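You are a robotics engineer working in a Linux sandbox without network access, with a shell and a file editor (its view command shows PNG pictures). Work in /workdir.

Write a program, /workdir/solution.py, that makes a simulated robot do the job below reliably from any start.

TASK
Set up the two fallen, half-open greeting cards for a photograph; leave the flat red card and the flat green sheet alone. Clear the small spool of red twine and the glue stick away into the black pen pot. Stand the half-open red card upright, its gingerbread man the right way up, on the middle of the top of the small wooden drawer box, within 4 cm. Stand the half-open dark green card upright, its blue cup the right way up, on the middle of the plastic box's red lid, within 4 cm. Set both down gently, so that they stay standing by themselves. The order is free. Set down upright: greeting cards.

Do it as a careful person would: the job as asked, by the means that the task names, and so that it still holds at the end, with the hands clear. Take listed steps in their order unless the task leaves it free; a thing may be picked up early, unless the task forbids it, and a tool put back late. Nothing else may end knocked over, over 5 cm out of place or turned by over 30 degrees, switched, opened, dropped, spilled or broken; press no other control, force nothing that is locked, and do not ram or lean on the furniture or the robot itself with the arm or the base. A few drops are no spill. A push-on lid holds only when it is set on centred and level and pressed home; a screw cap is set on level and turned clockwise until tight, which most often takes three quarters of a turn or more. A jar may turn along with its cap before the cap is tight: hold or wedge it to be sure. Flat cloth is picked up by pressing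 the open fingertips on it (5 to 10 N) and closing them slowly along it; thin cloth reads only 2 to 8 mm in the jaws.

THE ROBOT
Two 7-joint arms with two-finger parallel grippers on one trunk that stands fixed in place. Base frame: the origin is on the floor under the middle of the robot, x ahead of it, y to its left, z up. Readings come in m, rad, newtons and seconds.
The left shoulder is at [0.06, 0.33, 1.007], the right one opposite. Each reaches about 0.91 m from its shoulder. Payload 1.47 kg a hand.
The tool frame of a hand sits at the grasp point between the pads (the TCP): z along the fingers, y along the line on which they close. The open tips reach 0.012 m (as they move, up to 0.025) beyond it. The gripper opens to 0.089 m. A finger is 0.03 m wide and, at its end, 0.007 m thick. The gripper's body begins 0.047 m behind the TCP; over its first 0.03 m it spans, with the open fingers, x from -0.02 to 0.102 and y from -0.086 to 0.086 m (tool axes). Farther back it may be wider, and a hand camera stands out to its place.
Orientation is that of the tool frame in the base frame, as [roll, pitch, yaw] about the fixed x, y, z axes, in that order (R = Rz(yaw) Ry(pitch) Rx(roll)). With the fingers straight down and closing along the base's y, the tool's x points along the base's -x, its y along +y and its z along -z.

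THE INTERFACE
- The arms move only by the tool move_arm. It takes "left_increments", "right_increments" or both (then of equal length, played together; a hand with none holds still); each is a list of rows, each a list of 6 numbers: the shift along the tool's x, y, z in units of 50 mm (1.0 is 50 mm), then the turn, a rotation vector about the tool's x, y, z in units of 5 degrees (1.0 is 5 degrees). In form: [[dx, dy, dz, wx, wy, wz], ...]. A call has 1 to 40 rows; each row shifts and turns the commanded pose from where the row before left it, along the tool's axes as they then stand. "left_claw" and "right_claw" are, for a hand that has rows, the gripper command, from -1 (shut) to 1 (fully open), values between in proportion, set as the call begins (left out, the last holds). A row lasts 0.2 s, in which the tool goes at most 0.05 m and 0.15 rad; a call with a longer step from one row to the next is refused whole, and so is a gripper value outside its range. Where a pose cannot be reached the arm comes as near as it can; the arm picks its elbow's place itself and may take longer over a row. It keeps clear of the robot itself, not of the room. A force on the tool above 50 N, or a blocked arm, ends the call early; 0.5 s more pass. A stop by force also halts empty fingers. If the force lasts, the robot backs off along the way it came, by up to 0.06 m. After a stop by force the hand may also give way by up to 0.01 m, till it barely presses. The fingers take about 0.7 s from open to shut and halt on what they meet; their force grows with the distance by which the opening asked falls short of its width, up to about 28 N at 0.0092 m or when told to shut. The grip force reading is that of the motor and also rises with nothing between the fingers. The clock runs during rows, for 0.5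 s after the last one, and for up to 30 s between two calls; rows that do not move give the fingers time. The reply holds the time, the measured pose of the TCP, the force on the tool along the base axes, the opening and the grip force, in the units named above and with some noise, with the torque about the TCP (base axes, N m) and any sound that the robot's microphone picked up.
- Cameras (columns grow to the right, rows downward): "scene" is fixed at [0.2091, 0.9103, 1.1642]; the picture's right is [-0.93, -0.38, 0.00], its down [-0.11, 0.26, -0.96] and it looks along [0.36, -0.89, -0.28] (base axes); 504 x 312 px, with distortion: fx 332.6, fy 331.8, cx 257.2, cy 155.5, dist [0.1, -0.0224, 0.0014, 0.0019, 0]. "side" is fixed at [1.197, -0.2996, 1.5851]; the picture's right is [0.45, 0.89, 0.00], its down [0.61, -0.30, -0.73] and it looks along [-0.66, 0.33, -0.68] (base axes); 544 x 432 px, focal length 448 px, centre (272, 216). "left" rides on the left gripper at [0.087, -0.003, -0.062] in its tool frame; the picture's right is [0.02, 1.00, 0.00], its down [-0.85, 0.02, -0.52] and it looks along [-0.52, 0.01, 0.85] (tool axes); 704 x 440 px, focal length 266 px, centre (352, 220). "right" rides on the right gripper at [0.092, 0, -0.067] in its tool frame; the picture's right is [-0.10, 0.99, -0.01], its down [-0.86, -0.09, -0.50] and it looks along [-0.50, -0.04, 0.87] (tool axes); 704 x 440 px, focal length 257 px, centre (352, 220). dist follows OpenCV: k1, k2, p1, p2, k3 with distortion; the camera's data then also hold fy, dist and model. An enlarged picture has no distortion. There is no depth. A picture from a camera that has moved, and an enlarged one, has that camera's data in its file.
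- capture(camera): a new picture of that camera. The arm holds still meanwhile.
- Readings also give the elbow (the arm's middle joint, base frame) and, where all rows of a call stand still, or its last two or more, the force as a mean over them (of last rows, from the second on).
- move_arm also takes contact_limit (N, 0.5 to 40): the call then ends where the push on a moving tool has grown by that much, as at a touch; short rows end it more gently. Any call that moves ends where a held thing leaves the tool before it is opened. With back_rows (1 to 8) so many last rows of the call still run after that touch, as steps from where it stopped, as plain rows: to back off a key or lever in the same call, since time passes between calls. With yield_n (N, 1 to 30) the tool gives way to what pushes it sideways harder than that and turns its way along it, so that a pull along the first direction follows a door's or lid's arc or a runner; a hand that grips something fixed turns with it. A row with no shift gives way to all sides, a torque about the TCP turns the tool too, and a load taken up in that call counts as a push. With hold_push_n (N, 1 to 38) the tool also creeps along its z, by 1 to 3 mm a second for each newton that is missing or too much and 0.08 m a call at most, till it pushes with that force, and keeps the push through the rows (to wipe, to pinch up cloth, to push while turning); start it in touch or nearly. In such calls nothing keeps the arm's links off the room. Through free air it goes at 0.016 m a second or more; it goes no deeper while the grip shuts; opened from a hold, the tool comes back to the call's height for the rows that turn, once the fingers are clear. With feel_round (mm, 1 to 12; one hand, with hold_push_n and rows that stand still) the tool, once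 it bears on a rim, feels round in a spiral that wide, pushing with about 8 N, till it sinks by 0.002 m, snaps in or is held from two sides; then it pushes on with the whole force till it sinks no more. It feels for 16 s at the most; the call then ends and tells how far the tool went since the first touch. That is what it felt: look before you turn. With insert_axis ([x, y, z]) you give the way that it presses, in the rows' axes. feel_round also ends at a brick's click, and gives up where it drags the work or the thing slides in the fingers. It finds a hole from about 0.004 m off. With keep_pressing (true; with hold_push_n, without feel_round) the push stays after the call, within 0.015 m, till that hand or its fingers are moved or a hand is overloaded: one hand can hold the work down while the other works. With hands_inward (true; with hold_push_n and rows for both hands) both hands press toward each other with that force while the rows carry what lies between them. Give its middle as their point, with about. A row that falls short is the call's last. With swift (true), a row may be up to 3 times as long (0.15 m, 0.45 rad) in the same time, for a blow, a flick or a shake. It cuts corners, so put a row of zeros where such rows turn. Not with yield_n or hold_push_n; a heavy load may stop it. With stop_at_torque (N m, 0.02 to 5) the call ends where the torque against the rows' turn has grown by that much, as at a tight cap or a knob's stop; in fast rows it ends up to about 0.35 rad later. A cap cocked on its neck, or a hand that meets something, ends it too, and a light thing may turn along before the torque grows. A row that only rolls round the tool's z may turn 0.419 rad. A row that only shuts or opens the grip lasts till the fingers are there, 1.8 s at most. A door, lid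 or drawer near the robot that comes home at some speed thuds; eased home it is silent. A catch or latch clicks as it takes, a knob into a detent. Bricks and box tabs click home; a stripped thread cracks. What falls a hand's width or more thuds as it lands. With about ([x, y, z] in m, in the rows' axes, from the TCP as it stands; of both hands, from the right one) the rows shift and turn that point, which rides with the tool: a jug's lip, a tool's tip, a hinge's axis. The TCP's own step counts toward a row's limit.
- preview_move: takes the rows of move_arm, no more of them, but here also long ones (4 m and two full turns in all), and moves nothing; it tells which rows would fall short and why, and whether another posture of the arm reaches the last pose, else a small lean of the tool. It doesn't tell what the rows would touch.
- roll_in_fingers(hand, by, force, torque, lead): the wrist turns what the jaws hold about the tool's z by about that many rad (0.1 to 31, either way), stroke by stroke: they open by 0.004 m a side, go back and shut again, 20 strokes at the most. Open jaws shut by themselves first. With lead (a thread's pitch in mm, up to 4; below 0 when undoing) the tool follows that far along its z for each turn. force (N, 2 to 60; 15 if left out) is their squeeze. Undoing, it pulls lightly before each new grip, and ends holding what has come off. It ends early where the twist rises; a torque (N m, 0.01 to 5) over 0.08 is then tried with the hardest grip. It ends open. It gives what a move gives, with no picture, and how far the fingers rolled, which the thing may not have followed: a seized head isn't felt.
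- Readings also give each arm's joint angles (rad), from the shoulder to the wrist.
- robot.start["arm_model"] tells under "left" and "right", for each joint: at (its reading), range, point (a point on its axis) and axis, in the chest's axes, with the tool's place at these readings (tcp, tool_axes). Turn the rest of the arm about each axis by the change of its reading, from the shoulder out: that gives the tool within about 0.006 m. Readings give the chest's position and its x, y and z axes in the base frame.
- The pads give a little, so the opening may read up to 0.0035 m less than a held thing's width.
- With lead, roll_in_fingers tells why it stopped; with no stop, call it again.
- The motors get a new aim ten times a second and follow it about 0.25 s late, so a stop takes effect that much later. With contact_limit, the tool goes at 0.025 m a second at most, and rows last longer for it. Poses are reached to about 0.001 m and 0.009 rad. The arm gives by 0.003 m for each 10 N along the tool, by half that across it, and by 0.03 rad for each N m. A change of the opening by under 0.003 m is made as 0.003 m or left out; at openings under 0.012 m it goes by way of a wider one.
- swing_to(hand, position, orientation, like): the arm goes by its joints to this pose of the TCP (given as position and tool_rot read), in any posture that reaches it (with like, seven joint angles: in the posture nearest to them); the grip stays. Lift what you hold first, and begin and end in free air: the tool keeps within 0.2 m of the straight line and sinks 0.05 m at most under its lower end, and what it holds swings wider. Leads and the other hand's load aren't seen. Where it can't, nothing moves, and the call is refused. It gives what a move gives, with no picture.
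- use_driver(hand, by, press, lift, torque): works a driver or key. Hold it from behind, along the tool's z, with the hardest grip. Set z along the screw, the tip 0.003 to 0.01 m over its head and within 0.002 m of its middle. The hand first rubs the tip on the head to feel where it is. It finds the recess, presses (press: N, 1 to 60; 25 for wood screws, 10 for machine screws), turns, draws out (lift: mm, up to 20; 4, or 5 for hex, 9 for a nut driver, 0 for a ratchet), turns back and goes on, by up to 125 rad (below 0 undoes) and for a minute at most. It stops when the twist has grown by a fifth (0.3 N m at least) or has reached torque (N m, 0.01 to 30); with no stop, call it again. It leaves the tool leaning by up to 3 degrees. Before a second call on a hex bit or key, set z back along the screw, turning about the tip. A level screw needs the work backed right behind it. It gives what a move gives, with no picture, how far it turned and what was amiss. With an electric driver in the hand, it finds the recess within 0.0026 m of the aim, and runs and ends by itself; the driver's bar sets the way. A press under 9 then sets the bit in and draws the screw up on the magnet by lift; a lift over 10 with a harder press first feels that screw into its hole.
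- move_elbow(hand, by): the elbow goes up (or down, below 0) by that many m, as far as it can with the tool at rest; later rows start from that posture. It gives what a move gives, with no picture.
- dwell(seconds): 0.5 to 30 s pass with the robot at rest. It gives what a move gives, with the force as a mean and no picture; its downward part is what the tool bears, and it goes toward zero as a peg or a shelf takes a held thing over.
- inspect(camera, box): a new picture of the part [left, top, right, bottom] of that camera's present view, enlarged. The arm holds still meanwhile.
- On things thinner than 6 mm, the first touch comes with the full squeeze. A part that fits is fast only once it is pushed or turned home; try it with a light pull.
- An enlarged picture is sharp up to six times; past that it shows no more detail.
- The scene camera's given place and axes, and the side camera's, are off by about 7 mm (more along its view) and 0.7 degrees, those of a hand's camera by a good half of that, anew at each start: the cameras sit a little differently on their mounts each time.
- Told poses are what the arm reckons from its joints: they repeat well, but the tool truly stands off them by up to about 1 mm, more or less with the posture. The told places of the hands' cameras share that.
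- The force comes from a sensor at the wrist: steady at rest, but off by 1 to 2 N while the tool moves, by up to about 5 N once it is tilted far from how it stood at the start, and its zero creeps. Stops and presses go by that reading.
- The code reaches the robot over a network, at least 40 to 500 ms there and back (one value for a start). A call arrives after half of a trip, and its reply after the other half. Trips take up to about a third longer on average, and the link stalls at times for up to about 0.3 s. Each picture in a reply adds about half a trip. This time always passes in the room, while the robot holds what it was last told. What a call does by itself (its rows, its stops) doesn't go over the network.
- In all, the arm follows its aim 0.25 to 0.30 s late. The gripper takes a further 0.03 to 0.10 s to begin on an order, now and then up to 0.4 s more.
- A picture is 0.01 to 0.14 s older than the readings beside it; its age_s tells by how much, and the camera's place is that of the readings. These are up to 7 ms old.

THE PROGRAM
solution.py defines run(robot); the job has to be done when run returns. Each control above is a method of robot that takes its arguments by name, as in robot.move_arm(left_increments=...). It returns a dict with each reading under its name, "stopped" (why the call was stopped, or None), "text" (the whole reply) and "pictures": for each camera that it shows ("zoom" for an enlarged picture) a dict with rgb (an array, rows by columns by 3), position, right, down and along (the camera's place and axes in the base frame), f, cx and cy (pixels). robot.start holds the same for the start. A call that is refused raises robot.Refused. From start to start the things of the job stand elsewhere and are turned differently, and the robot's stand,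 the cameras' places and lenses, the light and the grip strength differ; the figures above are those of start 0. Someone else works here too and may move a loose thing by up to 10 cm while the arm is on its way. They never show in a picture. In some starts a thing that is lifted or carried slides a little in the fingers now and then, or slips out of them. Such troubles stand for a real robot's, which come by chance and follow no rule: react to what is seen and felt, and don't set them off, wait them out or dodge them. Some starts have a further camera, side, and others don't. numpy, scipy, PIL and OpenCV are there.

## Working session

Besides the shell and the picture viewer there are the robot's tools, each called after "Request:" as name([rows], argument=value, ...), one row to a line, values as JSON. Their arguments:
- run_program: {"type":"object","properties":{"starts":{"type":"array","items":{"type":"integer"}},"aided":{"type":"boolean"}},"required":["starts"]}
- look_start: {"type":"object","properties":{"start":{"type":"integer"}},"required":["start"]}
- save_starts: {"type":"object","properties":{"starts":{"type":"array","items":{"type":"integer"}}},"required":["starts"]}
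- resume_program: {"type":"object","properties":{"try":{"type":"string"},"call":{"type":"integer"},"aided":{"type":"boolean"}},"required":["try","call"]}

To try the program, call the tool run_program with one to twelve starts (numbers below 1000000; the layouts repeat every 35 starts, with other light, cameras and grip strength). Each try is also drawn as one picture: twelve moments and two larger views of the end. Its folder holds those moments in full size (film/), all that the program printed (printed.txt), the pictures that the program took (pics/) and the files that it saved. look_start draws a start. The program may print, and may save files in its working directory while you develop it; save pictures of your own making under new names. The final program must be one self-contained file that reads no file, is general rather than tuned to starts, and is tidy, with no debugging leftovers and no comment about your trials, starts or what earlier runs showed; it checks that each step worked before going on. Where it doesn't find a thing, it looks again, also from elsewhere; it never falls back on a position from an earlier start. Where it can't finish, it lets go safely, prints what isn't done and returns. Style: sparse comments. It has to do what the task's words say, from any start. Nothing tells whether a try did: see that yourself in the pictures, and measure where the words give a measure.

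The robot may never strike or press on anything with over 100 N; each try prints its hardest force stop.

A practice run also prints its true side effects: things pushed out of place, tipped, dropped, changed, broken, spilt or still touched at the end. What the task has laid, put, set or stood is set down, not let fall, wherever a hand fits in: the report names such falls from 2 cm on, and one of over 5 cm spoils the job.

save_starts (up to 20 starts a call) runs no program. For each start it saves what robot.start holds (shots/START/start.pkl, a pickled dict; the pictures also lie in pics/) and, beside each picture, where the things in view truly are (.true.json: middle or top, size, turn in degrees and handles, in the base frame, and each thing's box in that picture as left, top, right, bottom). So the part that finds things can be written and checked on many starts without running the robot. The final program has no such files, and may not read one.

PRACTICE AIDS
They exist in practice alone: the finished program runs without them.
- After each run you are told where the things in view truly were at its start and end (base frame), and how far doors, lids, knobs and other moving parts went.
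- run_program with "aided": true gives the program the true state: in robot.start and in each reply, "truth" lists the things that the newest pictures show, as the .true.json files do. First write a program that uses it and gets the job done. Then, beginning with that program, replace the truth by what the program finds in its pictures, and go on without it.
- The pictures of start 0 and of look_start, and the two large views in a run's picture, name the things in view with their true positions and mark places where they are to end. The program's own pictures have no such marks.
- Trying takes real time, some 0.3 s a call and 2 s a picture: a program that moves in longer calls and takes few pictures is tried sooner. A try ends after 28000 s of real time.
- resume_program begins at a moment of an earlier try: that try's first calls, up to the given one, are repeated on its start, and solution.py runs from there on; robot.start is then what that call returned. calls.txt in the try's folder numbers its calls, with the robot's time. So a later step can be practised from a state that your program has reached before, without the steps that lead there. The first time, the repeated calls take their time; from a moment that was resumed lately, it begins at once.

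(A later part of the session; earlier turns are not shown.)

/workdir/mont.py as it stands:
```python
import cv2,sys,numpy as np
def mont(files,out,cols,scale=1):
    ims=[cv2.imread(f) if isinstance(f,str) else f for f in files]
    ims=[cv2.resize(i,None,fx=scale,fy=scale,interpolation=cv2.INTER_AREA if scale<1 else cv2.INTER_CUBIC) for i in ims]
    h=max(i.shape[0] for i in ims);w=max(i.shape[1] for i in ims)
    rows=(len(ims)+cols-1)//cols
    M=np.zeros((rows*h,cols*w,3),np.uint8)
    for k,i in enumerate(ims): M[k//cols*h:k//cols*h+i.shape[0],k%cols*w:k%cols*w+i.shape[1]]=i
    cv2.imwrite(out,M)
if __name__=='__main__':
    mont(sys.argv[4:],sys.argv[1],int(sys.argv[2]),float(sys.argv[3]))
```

```bash
cd /workdir; cat > tab.py <<'E'
import json,glob,pickle,sys
import numpy as np
def truth(s):
    T={}
    for f in glob.glob(f'shots/{s}/pics/*.true.json'):
        for t in json.load(open(f))['things']:
            if 'size' in t or t['name'] not in T: T[t['name']]=t
    return T
if __name__=='__main__':
  S=sorted(int(x.split('/')[1]) for x in glob.glob('shots/*'))
  for s in S:
    d=pickle.load(open(f'shots/{s}/start.pkl','rb'))
    print(s,'side' in d['pictures'],d['left_position'],np.round(d['left_tool_rot'],1),d['right_position'],np.round(d['right_tool_rot'],1),d['pictures']['scene']['position'],round(d['pictures']['left']['f']),round(d['pictures']['right']['f']),d['pictures']['left']['rgb'].shape,'dist' in d['pictures']['left'],'dist' in d['pictures']['right'])
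  names=sorted({n for s in S for n in truth(s)})
  print(names)
  for s in S:
    T=truth(s)
    print(s,' | '.join((n[:4]+' %.2f %.2f %d %d'%(*T[n]['centre'][:2],T[n].get('yaw',0),T[n].get('tilt',0)) if n in T and 'centre' in T[n] else n[:4]+str(T.get(n))) for n in names if n!='scrap box'))
E
python3 tab.py
```

```text
0 True [0.3454, 0.1847, 1.197] [3.1 0.  3.1] [0.3178, -0.0433, 1.153] [-3.1  0.  -3.1] [0.2091 0.9103 1.1642] 266 257 (440, 704, 3) False False
1 True [0.3809, 0.0911, 1.1644] [-3.1 -0.   3.1] [0.3127, -0.2358, 1.1751] [3.1 0.  3.1] [ 0.7149 -1.0113  1.2636] 237 228 (440, 704, 3) False False
2 True [0.3579, 0.1588, 1.1846] [-3.1  0.   3.1] [0.3789, -0.0988, 1.1953] [-3.1  0.   3.1] [0.2516 0.6935 1.15  ] 240 239 (440, 704, 3) False False
3 True [0.3494, 0.1774, 1.1542] [ 3.1  0.  -3.1] [0.3644, -0.1419, 1.1789] [ 3.1  0.  -3.1] [0.2392 0.6241 1.2947] 264 268 (440, 704, 3) False False
4 True [0.3539, 0.1677, 1.1633] [3.1 0.  3.1] [0.3718, -0.1238, 1.1442] [-3.1  0.   3.1] [0.918  0.6829 1.2476] 229 281 (440, 704, 3) False False
5 True [0.406, 0.4506, 1.1132] [-3.1  0.  -3.1] [0.3145, 0.0616, 1.1433] [-3.1  0.  -3.1] [ 0.5616 -0.5653  1.1474] 223 242 (440, 704, 3) False False
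6 True [0.3544, 0.1663, 1.1103] [-3.1  0.   3.1] [0.359, -0.1561, 1.1171] [-3.1  0.  -3.1] [0.6907 0.6461 1.2871] 242 265 (440, 704, 3) False False
7 True [0.3503, 0.1752, 1.1884] [3.1 0.  3.1] [0.3629, -0.1474, 1.1682] [-3.1  0.   3.1] [0.7887 0.7011 1.3326] 251 266 (440, 704, 3) False False
8 True [0.3813, 0.2625, 1.1249] [-3.1  0.  -3.1] [0.3813, -0.0868, 1.1529] [ 3.1  0.  -3.1] [0.9156 0.7888 1.2201] 224 262 (440, 704, 3) False False
9 True [0.3739, 0.1155, 1.1568] [-3.1  0.   3.1] [0.3408, -0.193, 1.1769] [ 3.1 -0.  -3.1] [-0.0031 -0.8222  1.1757] 238 281 (440, 704, 3) False False
10 True [0.36, 0.153, 1.1949] [ 3.1  0.  -3.1] [0.3588, -0.1569, 1.125] [3.1 0.  3.1] [0.1474 0.7019 1.1528] 232 267 (440, 704, 3) False False
11 True [0.3461, 0.183, 1.1204] [3.1 0.  3.1] [0.3724, -0.1211, 1.1693] [3.1 0.  3.1] [0.1297 0.7199 1.1811] 266 267 (440, 704, 3) False False
12 True [0.3282, 0.2134, 1.1822] [-3.1  0.   3.1] [0.3737, -0.1182, 1.1647] [-3.1  0.  -3.1] [0.1926 0.7881 1.3388] 263 233 (440, 704, 3) False False
13 True [0.3792, 0.0981, 1.1782] [3.1 0.  3.1] [0.3352, -0.2031, 1.1963] [ 3.1  0.  -3.1] [0.9557 0.5916 1.283 ] 283 274 (440, 704, 3) False False
14 True [0.3459, 0.1838, 1.1676] [ 3.1 -0.  -3.1] [0.3709, -0.1259, 1.2084] [ 3.1  0.  -3.1] [0.6275 0.7218 1.2037] 230 230 (440, 704, 3) False False
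15 True [0.3927, 0.2454, 1.1171] [-3.1  0.   3.1] [0.3621, -0.1489, 1.1518] [-3.1  0.   3.1] [1.0731 0.5395 1.2762] 275 251 (440, 704, 3) False False
16 True [0.3598, 0.1527, 1.2206] [-3.1  0.   3.1] [0.3524, -0.1714, 1.1433] [-3.1  0.   3.1] [ 0.2828 -0.8105  1.3264] 255 261 (440, 704, 3) False False
17 True [0.3603, 0.154, 1.1966] [3.1 0.  3.1] [0.371, -0.1253, 1.2161] [-3.1  0.  -3.1] [ 0.6217 -0.8457  1.3451] 241 237 (440, 704, 3) False False
18 True [0.3024, 0.2487, 1.2242] [-3.1 -0.  -3.1] [0.5078, -0.073, 1.1209] [-3.1  0.   3.1] [0.769  1.2855 1.4649] 264 226 (440, 704, 3) False False
19 True [0.3729, 0.1204, 1.1759] [3.1 0.  3.1] [0.3516, -0.1731, 1.1299] [-3.1  0.   3.1] [0.6601 0.6524 1.1769] 246 231 (440, 704, 3) False False
20 True [0.3541, 0.1681, 1.1686] [-3.1  0.  -3.1] [0.3573, -0.1603, 1.1996] [-3.1  0.  -3.1] [0.8873 0.6878 1.3413] 262 230 (440, 704, 3) False False
21 True [0.3595, 0.1559, 1.1528] [3.1 0.  3.1] [0.3775, -0.1053, 1.143] [-3.1  0.   3.1] [0.9954 0.6933 1.1853] 228 234 (440, 704, 3) False False
22 True [0.3477, 0.18, 1.1758] [-3.1  0.  -3.1] [0.3848, -0.0737, 1.1731] [-3.1  0.   3.1] [0.7132 0.8899 1.2463] 277 270 (440, 704, 3) False False
23 True [0.4053, 0.2244, 1.1931] [ 3.1 -0.  -3.1] [0.3701, -0.1281, 1.1312] [-3.1  0.   3.1] [0.6492 0.8337 1.1523] 237 228 (440, 704, 3) False False
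24 True [0.3691, 0.131, 1.2081] [-3.1 -0.  -3.1] [0.4006, -0.232, 1.1027] [3.1 0.  3.1] [0.7953 0.6379 1.2506] 256 230 (440, 704, 3) False False
25 True [0.3494, 0.1758, 1.1558] [-3.1  0.   3.1] [0.3798, -0.0939, 1.1795] [-3.1  0.  -3.1] [1.0692 0.7613 1.2074] 271 256 (440, 704, 3) False False
26 True [0.3735, 0.1164, 1.1358] [3.1 0.  3.1] [0.3608, -0.1532, 1.1321] [3.1 0.  3.1] [0.9108 0.6952 1.244 ] 226 262 (440, 704, 3) False False
27 True [0.3734, 0.1155, 1.2061] [-3.1 -0.  -3.1] [0.3483, -0.1791, 1.1559] [ 3.1  0.  -3.1] [ 0.0745 -0.7651  1.2446] 282 263 (440, 704, 3) False False
28 True [0.3643, 0.1431, 1.188] [-3.1  0.  -3.1] [0.3649, -0.1436, 1.1734] [3.1 0.  3.1] [0.8735 0.638  1.3184] 265 230 (440, 704, 3) False False
29 True [0.3764, 0.1087, 1.1549] [3.1 0.  3.1] [0.3373, -0.1997, 1.1687] [3.1 0.  3.1] [0.2576 0.6101 1.1327] 229 255 (440, 704, 3) False False
30 True [0.3913, -0.0246, 1.0848] [ 3.1  0.  -3.1] [0.3563, -0.4641, 1.1486] [-3.1  0.   3.1] [1.0327 0.1204 1.3369] 280 226 (440, 704, 3) False False
31 True [0.362, 0.1502, 1.1283] [ 3.1  0.  -3.1] [0.3497, -0.1765, 1.1148] [-3.1  0.  -3.1] [0.8692 0.7294 1.3494] 256 229 (440, 704, 3) False False
32 True [0.3476, 0.1808, 1.1441] [3.1 0.  3.1] [0.3713, -0.125, 1.1513] [-3.1  0.   3.1] [ 0.8379 -0.7882  1.344 ] 278 281 (440, 704, 3) False False
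33 True [0.3678, 0.1346, 1.1665] [ 3.1  0.  -3.1] [0.3541, -0.1677, 1.1907] [-3.1  0.  -3.1] [0.9258 0.5391 1.2795] 226 265 (440, 704, 3) False False
34 True [0.3535, 0.1681, 1.1353] [-3.1  0.   3.1] [0.3565, -0.1615, 1.1374] [-3.1 -0.   3.1] [0.8696 0.9202 1.4339] 244 234 (440, 704, 3) False False
['bells drawer', 'buttons drawer', 'cocoa thank-you card', 'foam drawer', 'gems drawer', 'gingerbread greeting card', 'glue stick', 'ink pad', 'ink pad lid', 'lid', 'pen pot', 'scrap box', 'small drawer box', 'twine drawer', 'twine spool']
0 bellNone | buttNone | coco 0.58 -0.28 -59 90 | foamNone | gemsNone | ging 0.52 0.16 -61 90 | glue 0.49 0.50 122 0 | ink None | ink None | lid 0.58 -0.02 -89 0 | pen  0.74 0.20 53 0 | smal 0.80 -0.01 -80 0 | twinNone | twin 0.63 0.20 -84 0
1 bellNone | buttNone | coco 0.51 -0.44 -72 90 | foamNone | gemsNone | ging 0.59 -0.03 -81 104 | glue 0.53 0.03 -6 0 | ink None | ink None | lid 0.54 -0.19 -92 0 | pen  0.87 0.04 7 0 | smal 0.77 -0.23 -85 0 | twinNone | twin 0.66 0.03 -96 0
2 bellNone | buttNone | coco 0.50 -0.34 -64 90 | foamNone | gemsNone | ging 0.49 0.10 -66 90 | glue 0.44 0.25 -148 0 | ink None | ink None | lid 0.52 -0.10 -89 0 | pen  0.81 0.17 81 0 | smal 0.75 -0.09 -80 0 | twinNone | twin 0.60 0.14 -89 0
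3 bellNone | buttNone | coco 0.60 -0.29 -60 90 | foamNone | gemsNone | ging 0.55 0.15 -61 90 | glue 0.49 0.25 -156 0 | ink None | ink None | lid 0.59 -0.05 -85 0 | pen  0.78 0.18 -10 0 | smal 0.83 -0.02 -83 0 | twinNone | twin 0.65 0.19 -85 0
4 bellNone | buttNone | coco 0.56 -0.35 -64 90 | foamNone | gemsNone | ging 0.56 0.10 -79 90 | glue 0.46 0.12 162 0 | ink None | ink None | lid 0.58 -0.09 -71 0 | pen  0.86 0.20 108 0 | smal 0.81 -0.10 -84 0 | twinNone | twin 0.65 0.13 -88 0
5 bell 0.71 0.39 0 0 | butt 0.65 0.46 0 0 | coco 0.67 0.05 -27 90 | foam 0.65 0.46 0 0 | gemsNone | ging 0.39 0.39 -29 90 | glue 0.13 0.55 123 0 | ink None | ink None | lid 0.54 0.27 -48 0 | pen  0.59 0.69 -110 0 | smal 0.72 0.40 -45 0 | twinNone | twin 0.46 0.49 -52 0
6 bellNone | buttNone | coco 0.51 -0.38 -66 90 | foamNone | gemsNone | ging 0.50 0.06 -68 90 | glue 0.56 0.19 -68 0 | ink None | ink None | lid 0.52 -0.14 -101 0 | pen  0.78 0.13 -155 0 | smal 0.76 -0.14 -82 0 | twinNone | twin 0.61 0.09 -91 0
7 bellNone | buttNone | coco 0.52 -0.38 -68 90 | foamNone | gemsNone | ging 0.52 0.06 -69 90 | glue 0.55 0.29 -85 0 | ink None | ink None | lid 0.54 -0.13 -86 0 | pen  0.76 0.10 111 0 | smal 0.78 -0.14 -92 0 | twinNone | twin 0.64 0.09 -92 0
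8 bellNone | buttNone | coco 0.51 -0.30 -64 90 | foamNone | gemsNone | ging 0.49 0.14 -66 90 | glue 0.43 0.38 17 0 | ink None | ink None | lid 0.54 -0.05 -93 0 | pen  0.78 0.20 112 0 | smal 0.76 -0.05 -89 0 | twinNone | twin 0.61 0.18 -89 0
9 bellNone | buttNone | coco 0.46 -0.45 -72 90 | foamNone | gemsNone | ging 0.50 -0.01 -73 90 | glue 0.49 0.27 6 0 | ink None | ink None | lid 0.50 -0.20 -89 0 | pen  0.73 -0.02 95 0 | smal 0.74 -0.24 -90 0 | twinNone | twin 0.61 0.01 -96 0
10 bellNone | buttNone | coco 0.49 -0.35 -67 90 | foamNone | gemsNone | ging 0.49 0.10 -68 90 | glue 0.57 0.31 137 0 | ink  0.59 -0.31 -92 0 | ink  0.59 -0.31 -92 0 | lid 0.52 -0.09 -95 0 | pen  0.72 0.11 -160 0 | smal 0.75 -0.11 -88 0 | twinNone | twin 0.60 0.13 -92 0
11 bellNone | buttNone | coco 0.49 -0.34 -62 90 | foamNone | gemsNone | ging 0.46 0.11 -64 90 | glue 0.41 0.33 -87 0 | ink None | ink None | lid 0.51 -0.08 -105 0 | pen  0.77 0.23 -91 0 | smal 0.73 -0.07 -87 0 | twinNone | twin 0.57 0.15 -87 0
12 bellNone | buttNone | coco 0.54 -0.33 -63 90 | foamNone | gemsNone | ging 0.51 0.12 -64 90 | glue 0.53 0.44 158 0 | ink None | ink None | lid 0.56 -0.07 -85 0 | pen  0.74 0.18 -171 0 | smal 0.77 -0.07 -88 0 | twinNone | twin 0.62 0.16 -87 0
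13 bellNone | buttNone | coco 0.51 -0.43 -69 90 | foamNone | gemsNone | ging 0.53 0.01 -71 90 | glue 0.68 0.22 57 0 | ink None | ink None | lid 0.55 -0.19 -81 0 | pen  0.80 0.07 172 0 | smal 0.78 -0.20 -93 0 | twinNone | twin 0.65 0.04 -94 0
14 bellNone | buttNone | coco 0.52 -0.32 -63 90 | foamNone | gemsNone | ging 0.50 0.13 -65 90 | glue 0.50 0.24 -143 0 | ink None | ink None | lid 0.54 -0.08 -83 0 | pen  0.73 0.18 140 0 | smal 0.77 -0.07 -78 0 | twinNone | twin 0.61 0.17 -88 0
15 bellNone | buttNone | coco 0.54 -0.34 -61 90 | foamNone | gemsNone | ging 0.49 0.10 -62 90 | glue 0.61 0.25 -45 0 | ink None | ink None | lid 0.54 -0.09 -104 0 | pen  0.76 0.22 -60 0 | smal 0.77 -0.08 -80 0 | twinNone | twin 0.60 0.14 -85 0
16 bellNone | buttNone | coco 0.49 -0.35 -65 90 | foamNone | gemsNone | ging 0.48 0.10 -67 90 | glue 0.56 0.25 63 0 | ink  0.59 -0.31 -90 0 | ink  0.59 -0.31 -90 0 | lid 0.51 -0.09 -83 0 | pen  0.71 0.11 -86 0 | smal 0.74 -0.11 -79 0 | twinNone | twin 0.59 0.13 -90 0
17 bellNone | buttNone | coco 0.52 -0.35 -65 90 | foamNone | gemsNone | ging 0.51 0.09 -66 90 | glue 0.50 0.26 76 0 | ink None | ink None | lid 0.54 -0.11 -78 0 | pen  0.82 0.18 -4 0 | smal 0.78 -0.10 -88 0 | twinNone | twin 0.62 0.13 -89 0
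18 bell 0.79 -0.01 0 0 | butt 0.78 0.08 0 0 | coco 0.57 -0.28 -62 90 | foamNone | gems 0.79 -0.01 0 0 | ging 0.53 0.17 -63 90 | glue 0.53 0.54 14 0 | ink  0.67 -0.23 -87 0 | ink  0.67 -0.23 -87 0 | lid 0.57 -0.01 -88 0 | pen  0.81 0.25 -83 0 | smal 0.80 -0.01 -86 0 | twin 0.80 -0.11 0 0 | twin 0.64 0.21 -87 0
19 bellNone | buttNone | coco 0.49 -0.37 -68 90 | foamNone | gemsNone | ging 0.50 0.07 -70 90 | glue 0.46 0.16 7 0 | ink  0.59 -0.34 -93 0 | ink  0.59 -0.34 -93 0 | lid 0.52 -0.12 -80 0 | pen  0.72 0.10 10 0 | smal 0.74 -0.14 -83 0 | twinNone | twin 0.62 0.10 -93 0
20 bellNone | buttNone | coco 0.58 -0.33 -59 90 | foamNone | gemsNone | ging 0.53 0.11 -61 90 | glue 0.41 0.25 78 0 | ink None | ink None | lid 0.58 -0.09 -96 0 | pen  0.84 0.20 -175 0 | smal 0.80 -0.07 -69 0 | twinNone | twin 0.63 0.15 -84 0
21 bellNone | buttNone | coco 0.49 -0.36 -65 90 | foamNone | gemsNone | ging 0.48 0.08 -66 90 | glue 0.58 0.34 -165 0 | ink None | ink None | lid 0.51 -0.12 -109 0 | pen  0.81 0.14 -15 0 | smal 0.74 -0.12 -84 0 | twinNone | twin 0.59 0.12 -90 0
22 bellNone | buttNone | coco 0.54 -0.30 -63 90 | foamNone | gemsNone | ging 0.51 0.14 -65 90 | glue 0.56 0.43 41 0 | ink None | ink None | lid 0.55 -0.07 -95 0 | pen  0.80 0.23 24 0 | smal 0.77 -0.06 -75 0 | twinNone | twin 0.62 0.18 -88 0
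23 bellNone | buttNone | coco 0.50 -0.29 -62 90 | foamNone | gemsNone | ging 0.46 0.15 -64 90 | glue 0.43 0.35 -162 0 | ink  0.60 -0.25 -87 0 | ink  0.60 -0.25 -87 0 | lid 0.51 -0.06 -71 0 | pen  0.74 0.20 -71 0 | smal 0.74 -0.03 -84 0 | twinNone | twin 0.57 0.19 -87 0
24 bellNone | buttNone | coco 0.53 -0.41 -69 90 | foamNone | gemsNone | ging 0.55 0.04 -73 90 | glue 0.60 0.12 104 0 | ink  0.63 -0.37 -94 0 | ink  0.63 -0.37 -94 0 | lid 0.56 -0.17 -113 0 | pen  0.80 0.12 -92 0 | smal 0.79 -0.17 -94 0 | twinNone | twin 0.66 0.07 -94 0
25 bellNone | buttNone | coco 0.50 -0.35 -66 90 | foamNone | gemsNone | ging 0.50 0.10 -68 90 | glue 0.62 0.44 -128 0 | ink None | ink None | lid 0.51 -0.10 -105 0 | pen  0.80 0.12 35 0 | smal 0.74 -0.11 -90 0 | twinNone | twin 0.61 0.13 -91 0
26 bellNone | buttNone | coco 0.51 -0.42 -72 90 | foamNone | gemsNone | ging 0.55 0.02 -73 90 | glue 0.55 0.30 -9 0 | ink None | ink None | lid 0.55 -0.18 -79 0 | pen  0.82 0.07 174 0 | smal 0.79 -0.20 -97 0 | twinNone | twin 0.66 0.04 -97 0
27 bellNone | buttNone | coco 0.52 -0.40 -71 90 | foamNone | gemsNone | ging 0.56 0.04 -73 90 | glue 0.73 0.42 -99 0 | ink None | ink None | lid 0.56 -0.17 -86 0 | pen  0.77 0.05 -130 0 | smal 0.80 -0.18 -92 0 | twinNone | twin 0.67 0.06 -96 0
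28 bellNone | buttNone | coco 0.49 -0.40 -67 90 | foamNone | gemsNone | ging 0.50 0.04 -68 90 | glue 0.61 0.26 -44 0 | ink None | ink None | lid 0.53 -0.16 -85 0 | pen  0.71 0.07 -88 0 | smal 0.75 -0.16 -90 0 | twinNone | twin 0.61 0.07 -91 0
29 bellNone | buttNone | coco 0.46 -0.41 -72 90 | foamNone | gemsNone | ging 0.50 0.03 -73 90 | glue 0.42 0.10 142 0 | ink None | ink None | lid 0.50 -0.17 -109 0 | pen  0.81 0.06 -45 0 | smal 0.74 -0.19 -96 0 | twinNone | twin 0.62 0.05 -96 0
30 bell 0.56 -0.59 0 0 | butt 0.60 -0.51 0 0 | coco 0.21 -0.61 -106 90 | foamNone | gems 0.56 -0.59 0 0 | ging 0.50 -0.27 -108 90 | glue 0.58 -0.08 -116 0 | ink  0.32 -0.65 -131 0 | ink  0.32 -0.65 -131 0 | lid 0.40 -0.44 -129 0 | pen  0.67 -0.38 -66 0 | smal 0.56 -0.60 -116 0 | twin 0.52 -0.68 0 0 | twin 0.60 -0.32 -131 0
31 bellNone | buttNone | coco 0.47 -0.43 -68 90 | foamNone | gemsNone | ging 0.48 0.01 -70 90 | glue 0.59 0.36 70 0 | ink None | ink  0.57 -0.40 -93 0 | lid 0.51 -0.17 -74 0 | pen  0.79 0.03 93 0 | smal 0.74 -0.20 -84 0 | twinNone | twin 0.60 0.04 -93 0
32 bellNone | buttNone | coco 0.49 -0.33 -64 90 | foamNone | gemsNone | ging 0.47 0.11 -65 90 | glue 0.39 0.44 159 0 | ink None | ink None | lid 0.52 -0.09 -96 0 | pen  0.72 0.21 112 0 | smal 0.75 -0.08 -80 0 | twinNone | twin 0.58 0.15 -89 0
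33 bellNone | buttNone | coco 0.44 -0.38 -72 90 | foamNone | gemsNone | ging 0.50 0.07 -79 90 | glue 0.41 0.07 -133 0 | ink None | ink None | lid 0.51 -0.13 -107 0 | pen  0.81 0.07 71 0 | smal 0.72 -0.16 -96 0 | twinNone | twin 0.60 0.08 -96 0
34 bellNone | buttNone | coco 0.52 -0.38 -62 90 | foamNone | gemsNone | ging 0.50 0.07 -82 90 | glue 0.50 0.13 138 0 | ink None | ink None | lid 0.54 -0.13 -86 0 | pen  0.69 0.10 -69 0 | smal 0.76 -0.11 -84 0 | twinNone | twin 0.60 0.11 -87 0
```

```bash
cd /workdir; python3 mont.py v/a.png 3 0.95 shots/{10,11,12,13,14,15,16,17,18,19,20,21}/pics/000_right.png;python3 mont.py v/b.png 3 0.95 shots/{22,23,24,25,26,27,28,29,30,31,33,34}/pics/000_right.png
```

```text
(no output)
```

View /workdir/v/a.png

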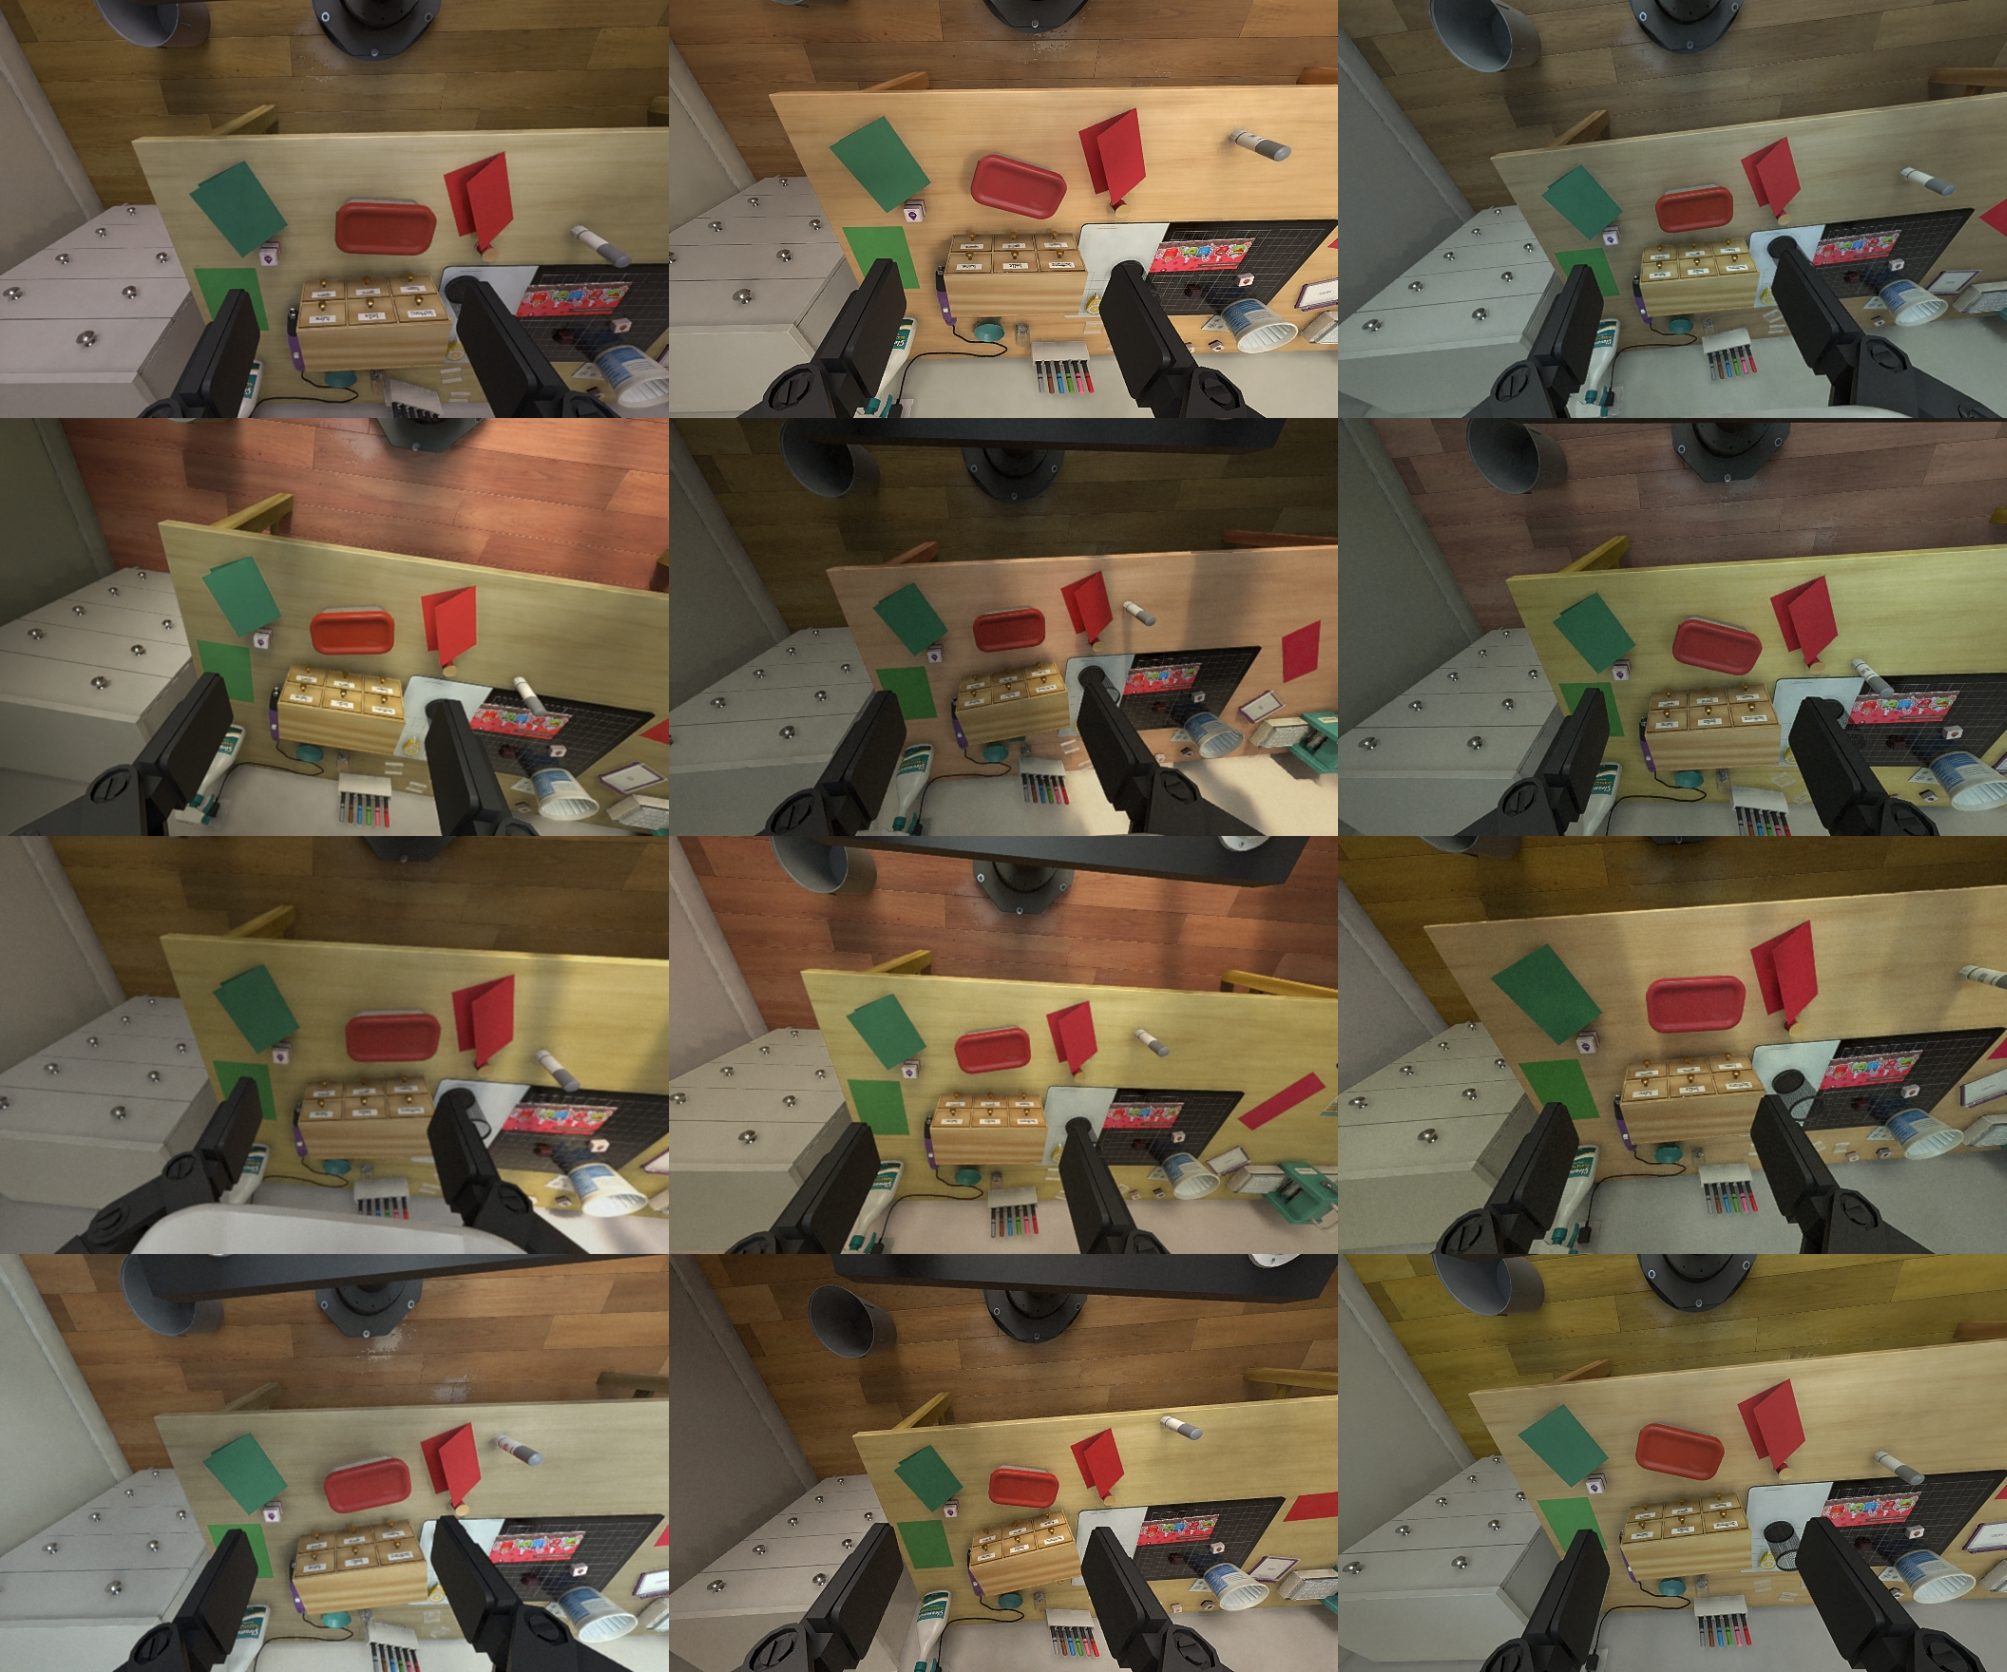

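View /workdir/v/b.png

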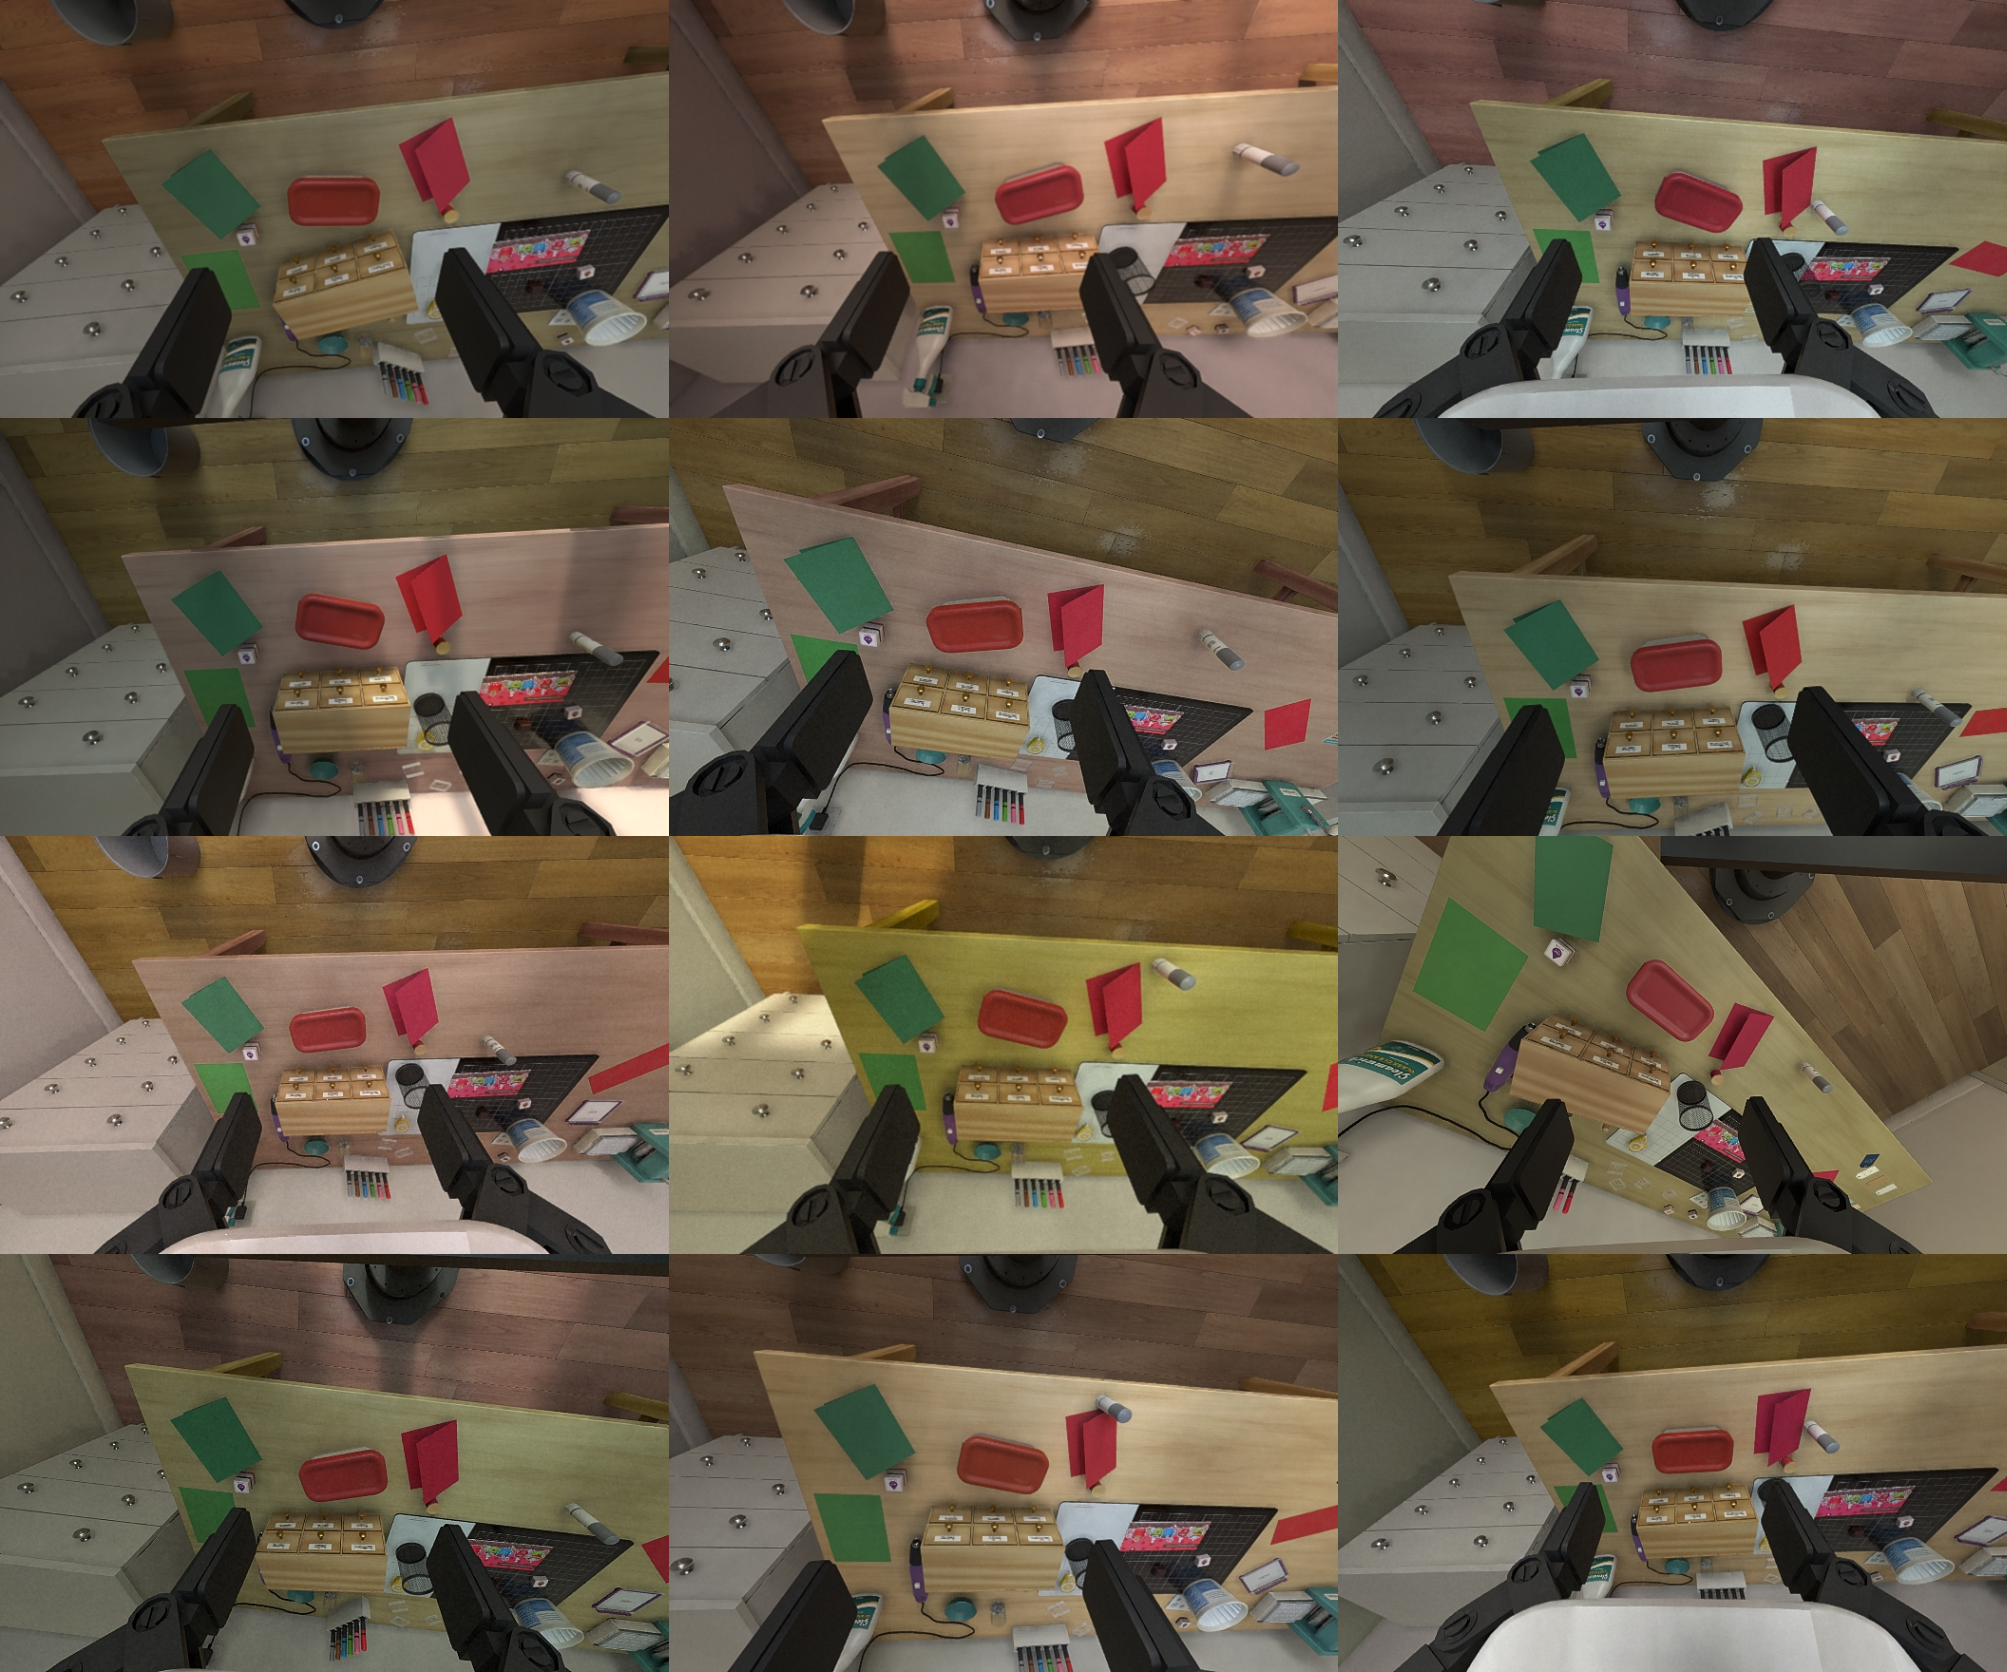

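```bash
cd /workdir; mkdir -p exp; cat > exp/base.py <<'E'
import numpy as np, cv2, pickle, time
from scipy.spatial.transform import Rotation as Rot
def unit(v):
    v=np.asarray(v,float); return v/np.linalg.norm(v)
def frame(z,y):
    z=unit(z); y=np.asarray(y,float); y=unit(y-z*(y@z)); return np.column_stack([np.cross(y,z),y,z])
def rz(a): return Rot.from_euler('z',a).as_matrix()
def ry(a): return Rot.from_euler('y',a).as_matrix()
def rx(a): return Rot.from_euler('x',a).as_matrix()
DOWN=np.diag([-1.,1,-1])
class B:
    def __init__(s,robot):
        s.r=robot; s.last=robot.start; s.pics=[]
    def pose(s,h):
        return np.array(s.last[h+'_position']),Rot.from_euler('xyz',s.last[h+'_tool_rot']).as_matrix()
    def rows(s,h,p,R,step=0.04,turn=0.12):
        p0,R0=s.pose(h); w=Rot.from_matrix(R0.T@R).as_rotvec()
        n=int(max(1,np.ceil(np.linalg.norm(p-p0)/step),np.ceil(np.linalg.norm(w)/turn)))
        out=[]
        for i in range(n):
            Ri=R0@Rot.from_rotvec(w*i/n).as_matrix()
            out.append([float(x) for x in np.r_[Ri.T@(p-p0)/n/0.05,np.degrees(w/n)/5]])
        return out
    def go(s,h,p,R=None,claw=None,step=0.04,turn=0.12,**kw):
        if R is None: R=s.pose(h)[1]
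        rows=s.rows(h,np.array(p,float),R,step,turn)
        for i in range(0,len(rows),40):
            a={h+'_increments':rows[i:i+40]}
            if claw is not None: a[h+'_claw']=claw
            s.last=s.r.move_arm(**a,**kw)
            if s.last['stopped']: break
        q,Q=s.pose(h)
        print('go',h,np.round(p,3),'err',np.round(q-p,4),round(np.degrees(Rot.from_matrix(Q.T@R).magnitude()),2),s.last['stopped'],np.round(s.last[h+'_ft_force'],1),s.last[h+'_width'],s.last[h+'_grip_force'],s.last[h+'_joint angles'],list(s.last.get('pictures',{})),s.last['time_s'])
    def claw(s,h,c,n=4):
        s.last=s.r.move_arm(**{h+'_increments':[[0]*6]*n,h+'_claw':c})
        print('claw',c,s.last[h+'_width'],s.last[h+'_grip_force'],s.last[h+'_ft_force'])
    def swing(s,h,p,R,like=None):
        kw={} if like is None else {'like':[float(x) for x in like]}
        s.last=s.r.swing_to(hand=h,position=[float(x) for x in p],orientation=[float(x) for x in Rot.from_matrix(R).as_euler('xyz')],**kw)
        print('swing',np.round(s.pose(h)[0]-p,4),s.last['stopped'],s.last[h+'_joint angles'],s.last['time_s'])
    def cap(s,c):
        r=s.r.capture(camera=c); return r['pictures'][c]
    def zoom(s,c,box):
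        r=s.r.inspect(camera=c,box=[int(x) for x in box]); return r['pictures']['zoom']
def project(pic,P):
    d=np.asarray(P)-pic['position']
    z=d@pic['along']
    return np.stack([pic['cx']+pic['f']*(d@pic['right'])/z,pic['cy']+pic['f']*(d@pic['down'])/z],-1)
E
cat > exp/e1.py <<'E'
def run(robot):
    b=B(robot)
    T={t['name']:t for t in robot.start['truth']} if isinstance(robot.start['truth'],list) else robot.start['truth']
    print(robot.start['truth'])
    t0=time.time()
    b.go('right',[0.42,-0.3,1.1],DOWN)
    print(time.time()-t0, b.last.keys()); print(b.last['text'])
    b.go('left',[0.62,0.15,1.02],DOWN@ry(0.3))
    t0=time.time()
    r=robot.capture(camera='left'); print(time.time()-t0,r.keys(),r['text'])
    p=r['pictures']['left']
    for n,w in(('twine spool',70),('pen pot',100),('lid',140),('gingerbread greeting card',140),('small drawer box',200)):
        u=project(p,T[n]['centre'])
        box=[max(0,u[0]-w),max(0,u[1]-w*.625),min(704,u[0]+w),min(440,u[1]+w*.625)]
        t0=time.time()
        z=b.zoom('left',box); print(n,box,time.time()-t0,{k:(v if k!='rgb' else v.shape) for k,v in z.items()})
    z=b.zoom('left',[0,0,704,440]); print({k:(v if k!='rgb' else v.shape) for k,v in z.items()})
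    z=b.zoom('left',[200,100,400,300]); print({k:(v if k!='rgb' else v.shape) for k,v in z.items()})
    b.claw('left',-1); b.cap('left')
    b.zoom('side',[100,0,350,130])
E
cat exp/base.py exp/e1.py > solution.py
```

```text
(no output)
```

Request:
run_program(starts=[0], aided=true)

```text
start 0: the program ran to its end; ended at 10 s after 13 calls; force stops 0; side effects: none; picture: runs/003_start0/film.png
truly, at the start (base frame, m): twine spool middle [0.63, 0.205, 0.78], turned -84.0 degrees; pen pot middle [0.744, 0.196, 0.819], turned 53.0 degrees; glue stick middle [0.493, 0.501, 0.812], turned 122.0 degrees; gingerbread greeting card middle [0.522, 0.16, 0.792], turned -61.0 degrees; small drawer box middle [0.804, -0.01, 0.828], turned -80.0 degrees; cocoa thank-you card middle [0.577, -0.283, 0.792], turned -59.0 degrees; lid middle [0.579, -0.023, 0.823], turned -89.0 degrees; scrap box middle [0.579, -0.023, 0.794], turned -89.0 degrees
truly, at the end (base frame, m): twine spool middle [0.63, 0.205, 0.78], turned -84.0 degrees; pen pot middle [0.744, 0.196, 0.819], turned 53.0 degrees; glue stick middle [0.493, 0.501, 0.812], turned 122.0 degrees; gingerbread greeting card middle [0.522, 0.16, 0.792], turned -61.0 degrees; small drawer box middle [0.804, -0.01, 0.828], turned -80.0 degrees; cocoa thank-you card middle [0.577, -0.283, 0.792], turned -59.0 degrees; lid middle [0.579, -0.023, 0.823], turned -89.0 degrees; buttons drawer middle [0.778, 0.08, 0.849], slid to 0.0 (shut 0.0, open 0.095); foam drawer middle [0.778, 0.08, 0.788], slid to 0.0 (shut 0.0, open 0.095); scrap box middle [0.579, -0.023, 0.794], turned -89.0 degrees; bells drawer middle [0.795, -0.012, 0.849], slid to 0.0 (shut 0.0, open 0.095); gems drawer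 middle [0.795, -0.012, 0.788], slid to 0.0 (shut 0.0, open 0.095); twine drawer middle [0.812, -0.104, 0.849], slid to 0.0 (shut 0.0, open 0.095); ink blending tool middle [0.932, 0.106, 0.805], turned -84.0 degrees; pull tab middle [0.792, 0.389, 0.772], slid to 0.0 (shut 0.0, open 0.012); spare drawer middle [0.812, -0.104, 0.788], slid to 0.0 (shut 0.0, open 0.095)
truly, parts that move: buttons drawer slides from 0 (shut) to 95 (open) mm: 0 at the start, 0 to 0 on the way, 0 at the end; foam drawer slides from 0 (shut) to 95 (open) mm: 0 at the start, 0 to 0 on the way, 0 at the end; bells drawer slides from 0 (shut) to 95 (open) mm: 0 at the start, 0 to 0 on the way, 0 at the end; gems drawer slides from 0 (shut) to 95 (open) mm: 0 at the start, 0 to 0 on the way, 0 at the end; twine drawer slides from 0 (shut) to 95 (open) mm: 0 at the start, 0 to 0 on the way, 0 at the end; pull tab slides from 0 (shut) to 12 (open) mm: 0 at the start, 0 to 0 on the way, 0 at the end; spare drawer slides from 0 (shut) to 95 (open) mm: 0 at the start, 0 to 0 on the way, 0 at the end
oat64(467.49752017883776), np.float64(257.9552834827275)] 0.5945477485656738 {'position': array([0.5551, 0.1461, 1.1033]), 'right': array([-0.0204,  0.9998,  0.0011]), 'down': array([0.9681, 0.0194, 0.25  ]), 'along': array([ 0.2499,  0.0062, -0.9682]), 'f': 1338.5, 'cx': 125.7, 'cy': 252.7, 'age_s': 0.042, 'rgb': (440, 704, 3)}
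pen pot [np.float64(289.50048694368826), np.float64(250.42586893028084), np.float64(489.50048694368826), np.float64(375.42586893028084)] 0.6232388019561768 {'position': array([0.5551, 0.1463, 1.1035]), 'right': array([-0.0207,  0.9998,  0.001 ]), 'down': array([0.968 , 0.0198, 0.2502]), 'along': array([ 0.2501,  0.0061, -0.9682]), 'f': 936.9, 'cx': 221.8, 'cy': -105.6, 'age_s': 0.031, 'rgb': (440, 704, 3)}
lid [np.float64(48.22446634130583), np.float64(84.07989164066134), np.float64(328.22446634130586), np.float64(259.07989164066134)] 0.5892252922058105 {'position': array([0.5551, 0.1462, 1.1035]), 'right': array([-0.0206,  0.9998,  0.001 ]), 'down': array([0.9681, 0.0197, 0.2502]), 'along': array([ 0.2501,  0.0061, -0.9682]), 'f': 669.2, 'cx': 764.3, 'cy': 341.9, 'age_s': 0.031, 'rgb': (440, 704, 3)}
gingerbread greeting card [np.float64(224.69068731774524), np.float64(32.968650020591895), np.float64(504.69068731774524), np.float64(207.9686500205919)] 0.5608279705047607 {'position': array([0.5551, 0.1462, 1.1035]), 'right': array([-0.0206,  0.9998,  0.001 ]), 'down': array([0.968 , 0.0197, 0.2502]), 'along': array([ 0.2501,  0.0061, -0.9682]), 'f': 669.2, 'cx': 321.8, 'cy': 472.7, 'age_s': 0.021, 'rgb': (440, 704, 3)}
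small drawer box [np.float64(20.783822247326697), np.float64(232.17632832104385), np.float64(420.7838222473267), 440] 0.6146762371063232 {'position': array([0.5551, 0.1462, 1.1035]), 'right': array([-0.0207,  0.9998,  0.001 ]), 'down': array([0.968 , 0.0197, 0.2502]), 'along': array([ 0.2502,  0.0061, -0.9682]), 'f': 468.5, 'cx': 584.3, 'cy': 52.8, 'age_s': 0.044, 'rgb': (440, 704, 3)}
{'position': array([0.5551, 0.1462, 1.1035]), 'right': array([-0.0206,  0.9998,  0.001 ]), 'down': array([0.968 , 0.0197, 0.2502]), 'along': array([ 0.2502,  0.0061, -0.9682]), 'f': 266.2, 'cx': 352.0, 'cy': 220.0, 'age_s': 0.024, 'rgb': (440, 704, 3)}
{'position': array([0.5551, 0.1462, 1.1035]), 'right': array([-0.0206,  0.9998,  0.001 ]), 'down': array([0.968 , 0.0197, 0.2502]), 'along': array([ 0.2502,  0.0061, -0.9682]), 'f': 585.6, 'cx': 466.4, 'cy': 264.0, 'age_s': 0.047, 'rgb': (440, 704, 3)}
claw -1 0.0 22.6 [0.3, -0.7, -0.3]
```

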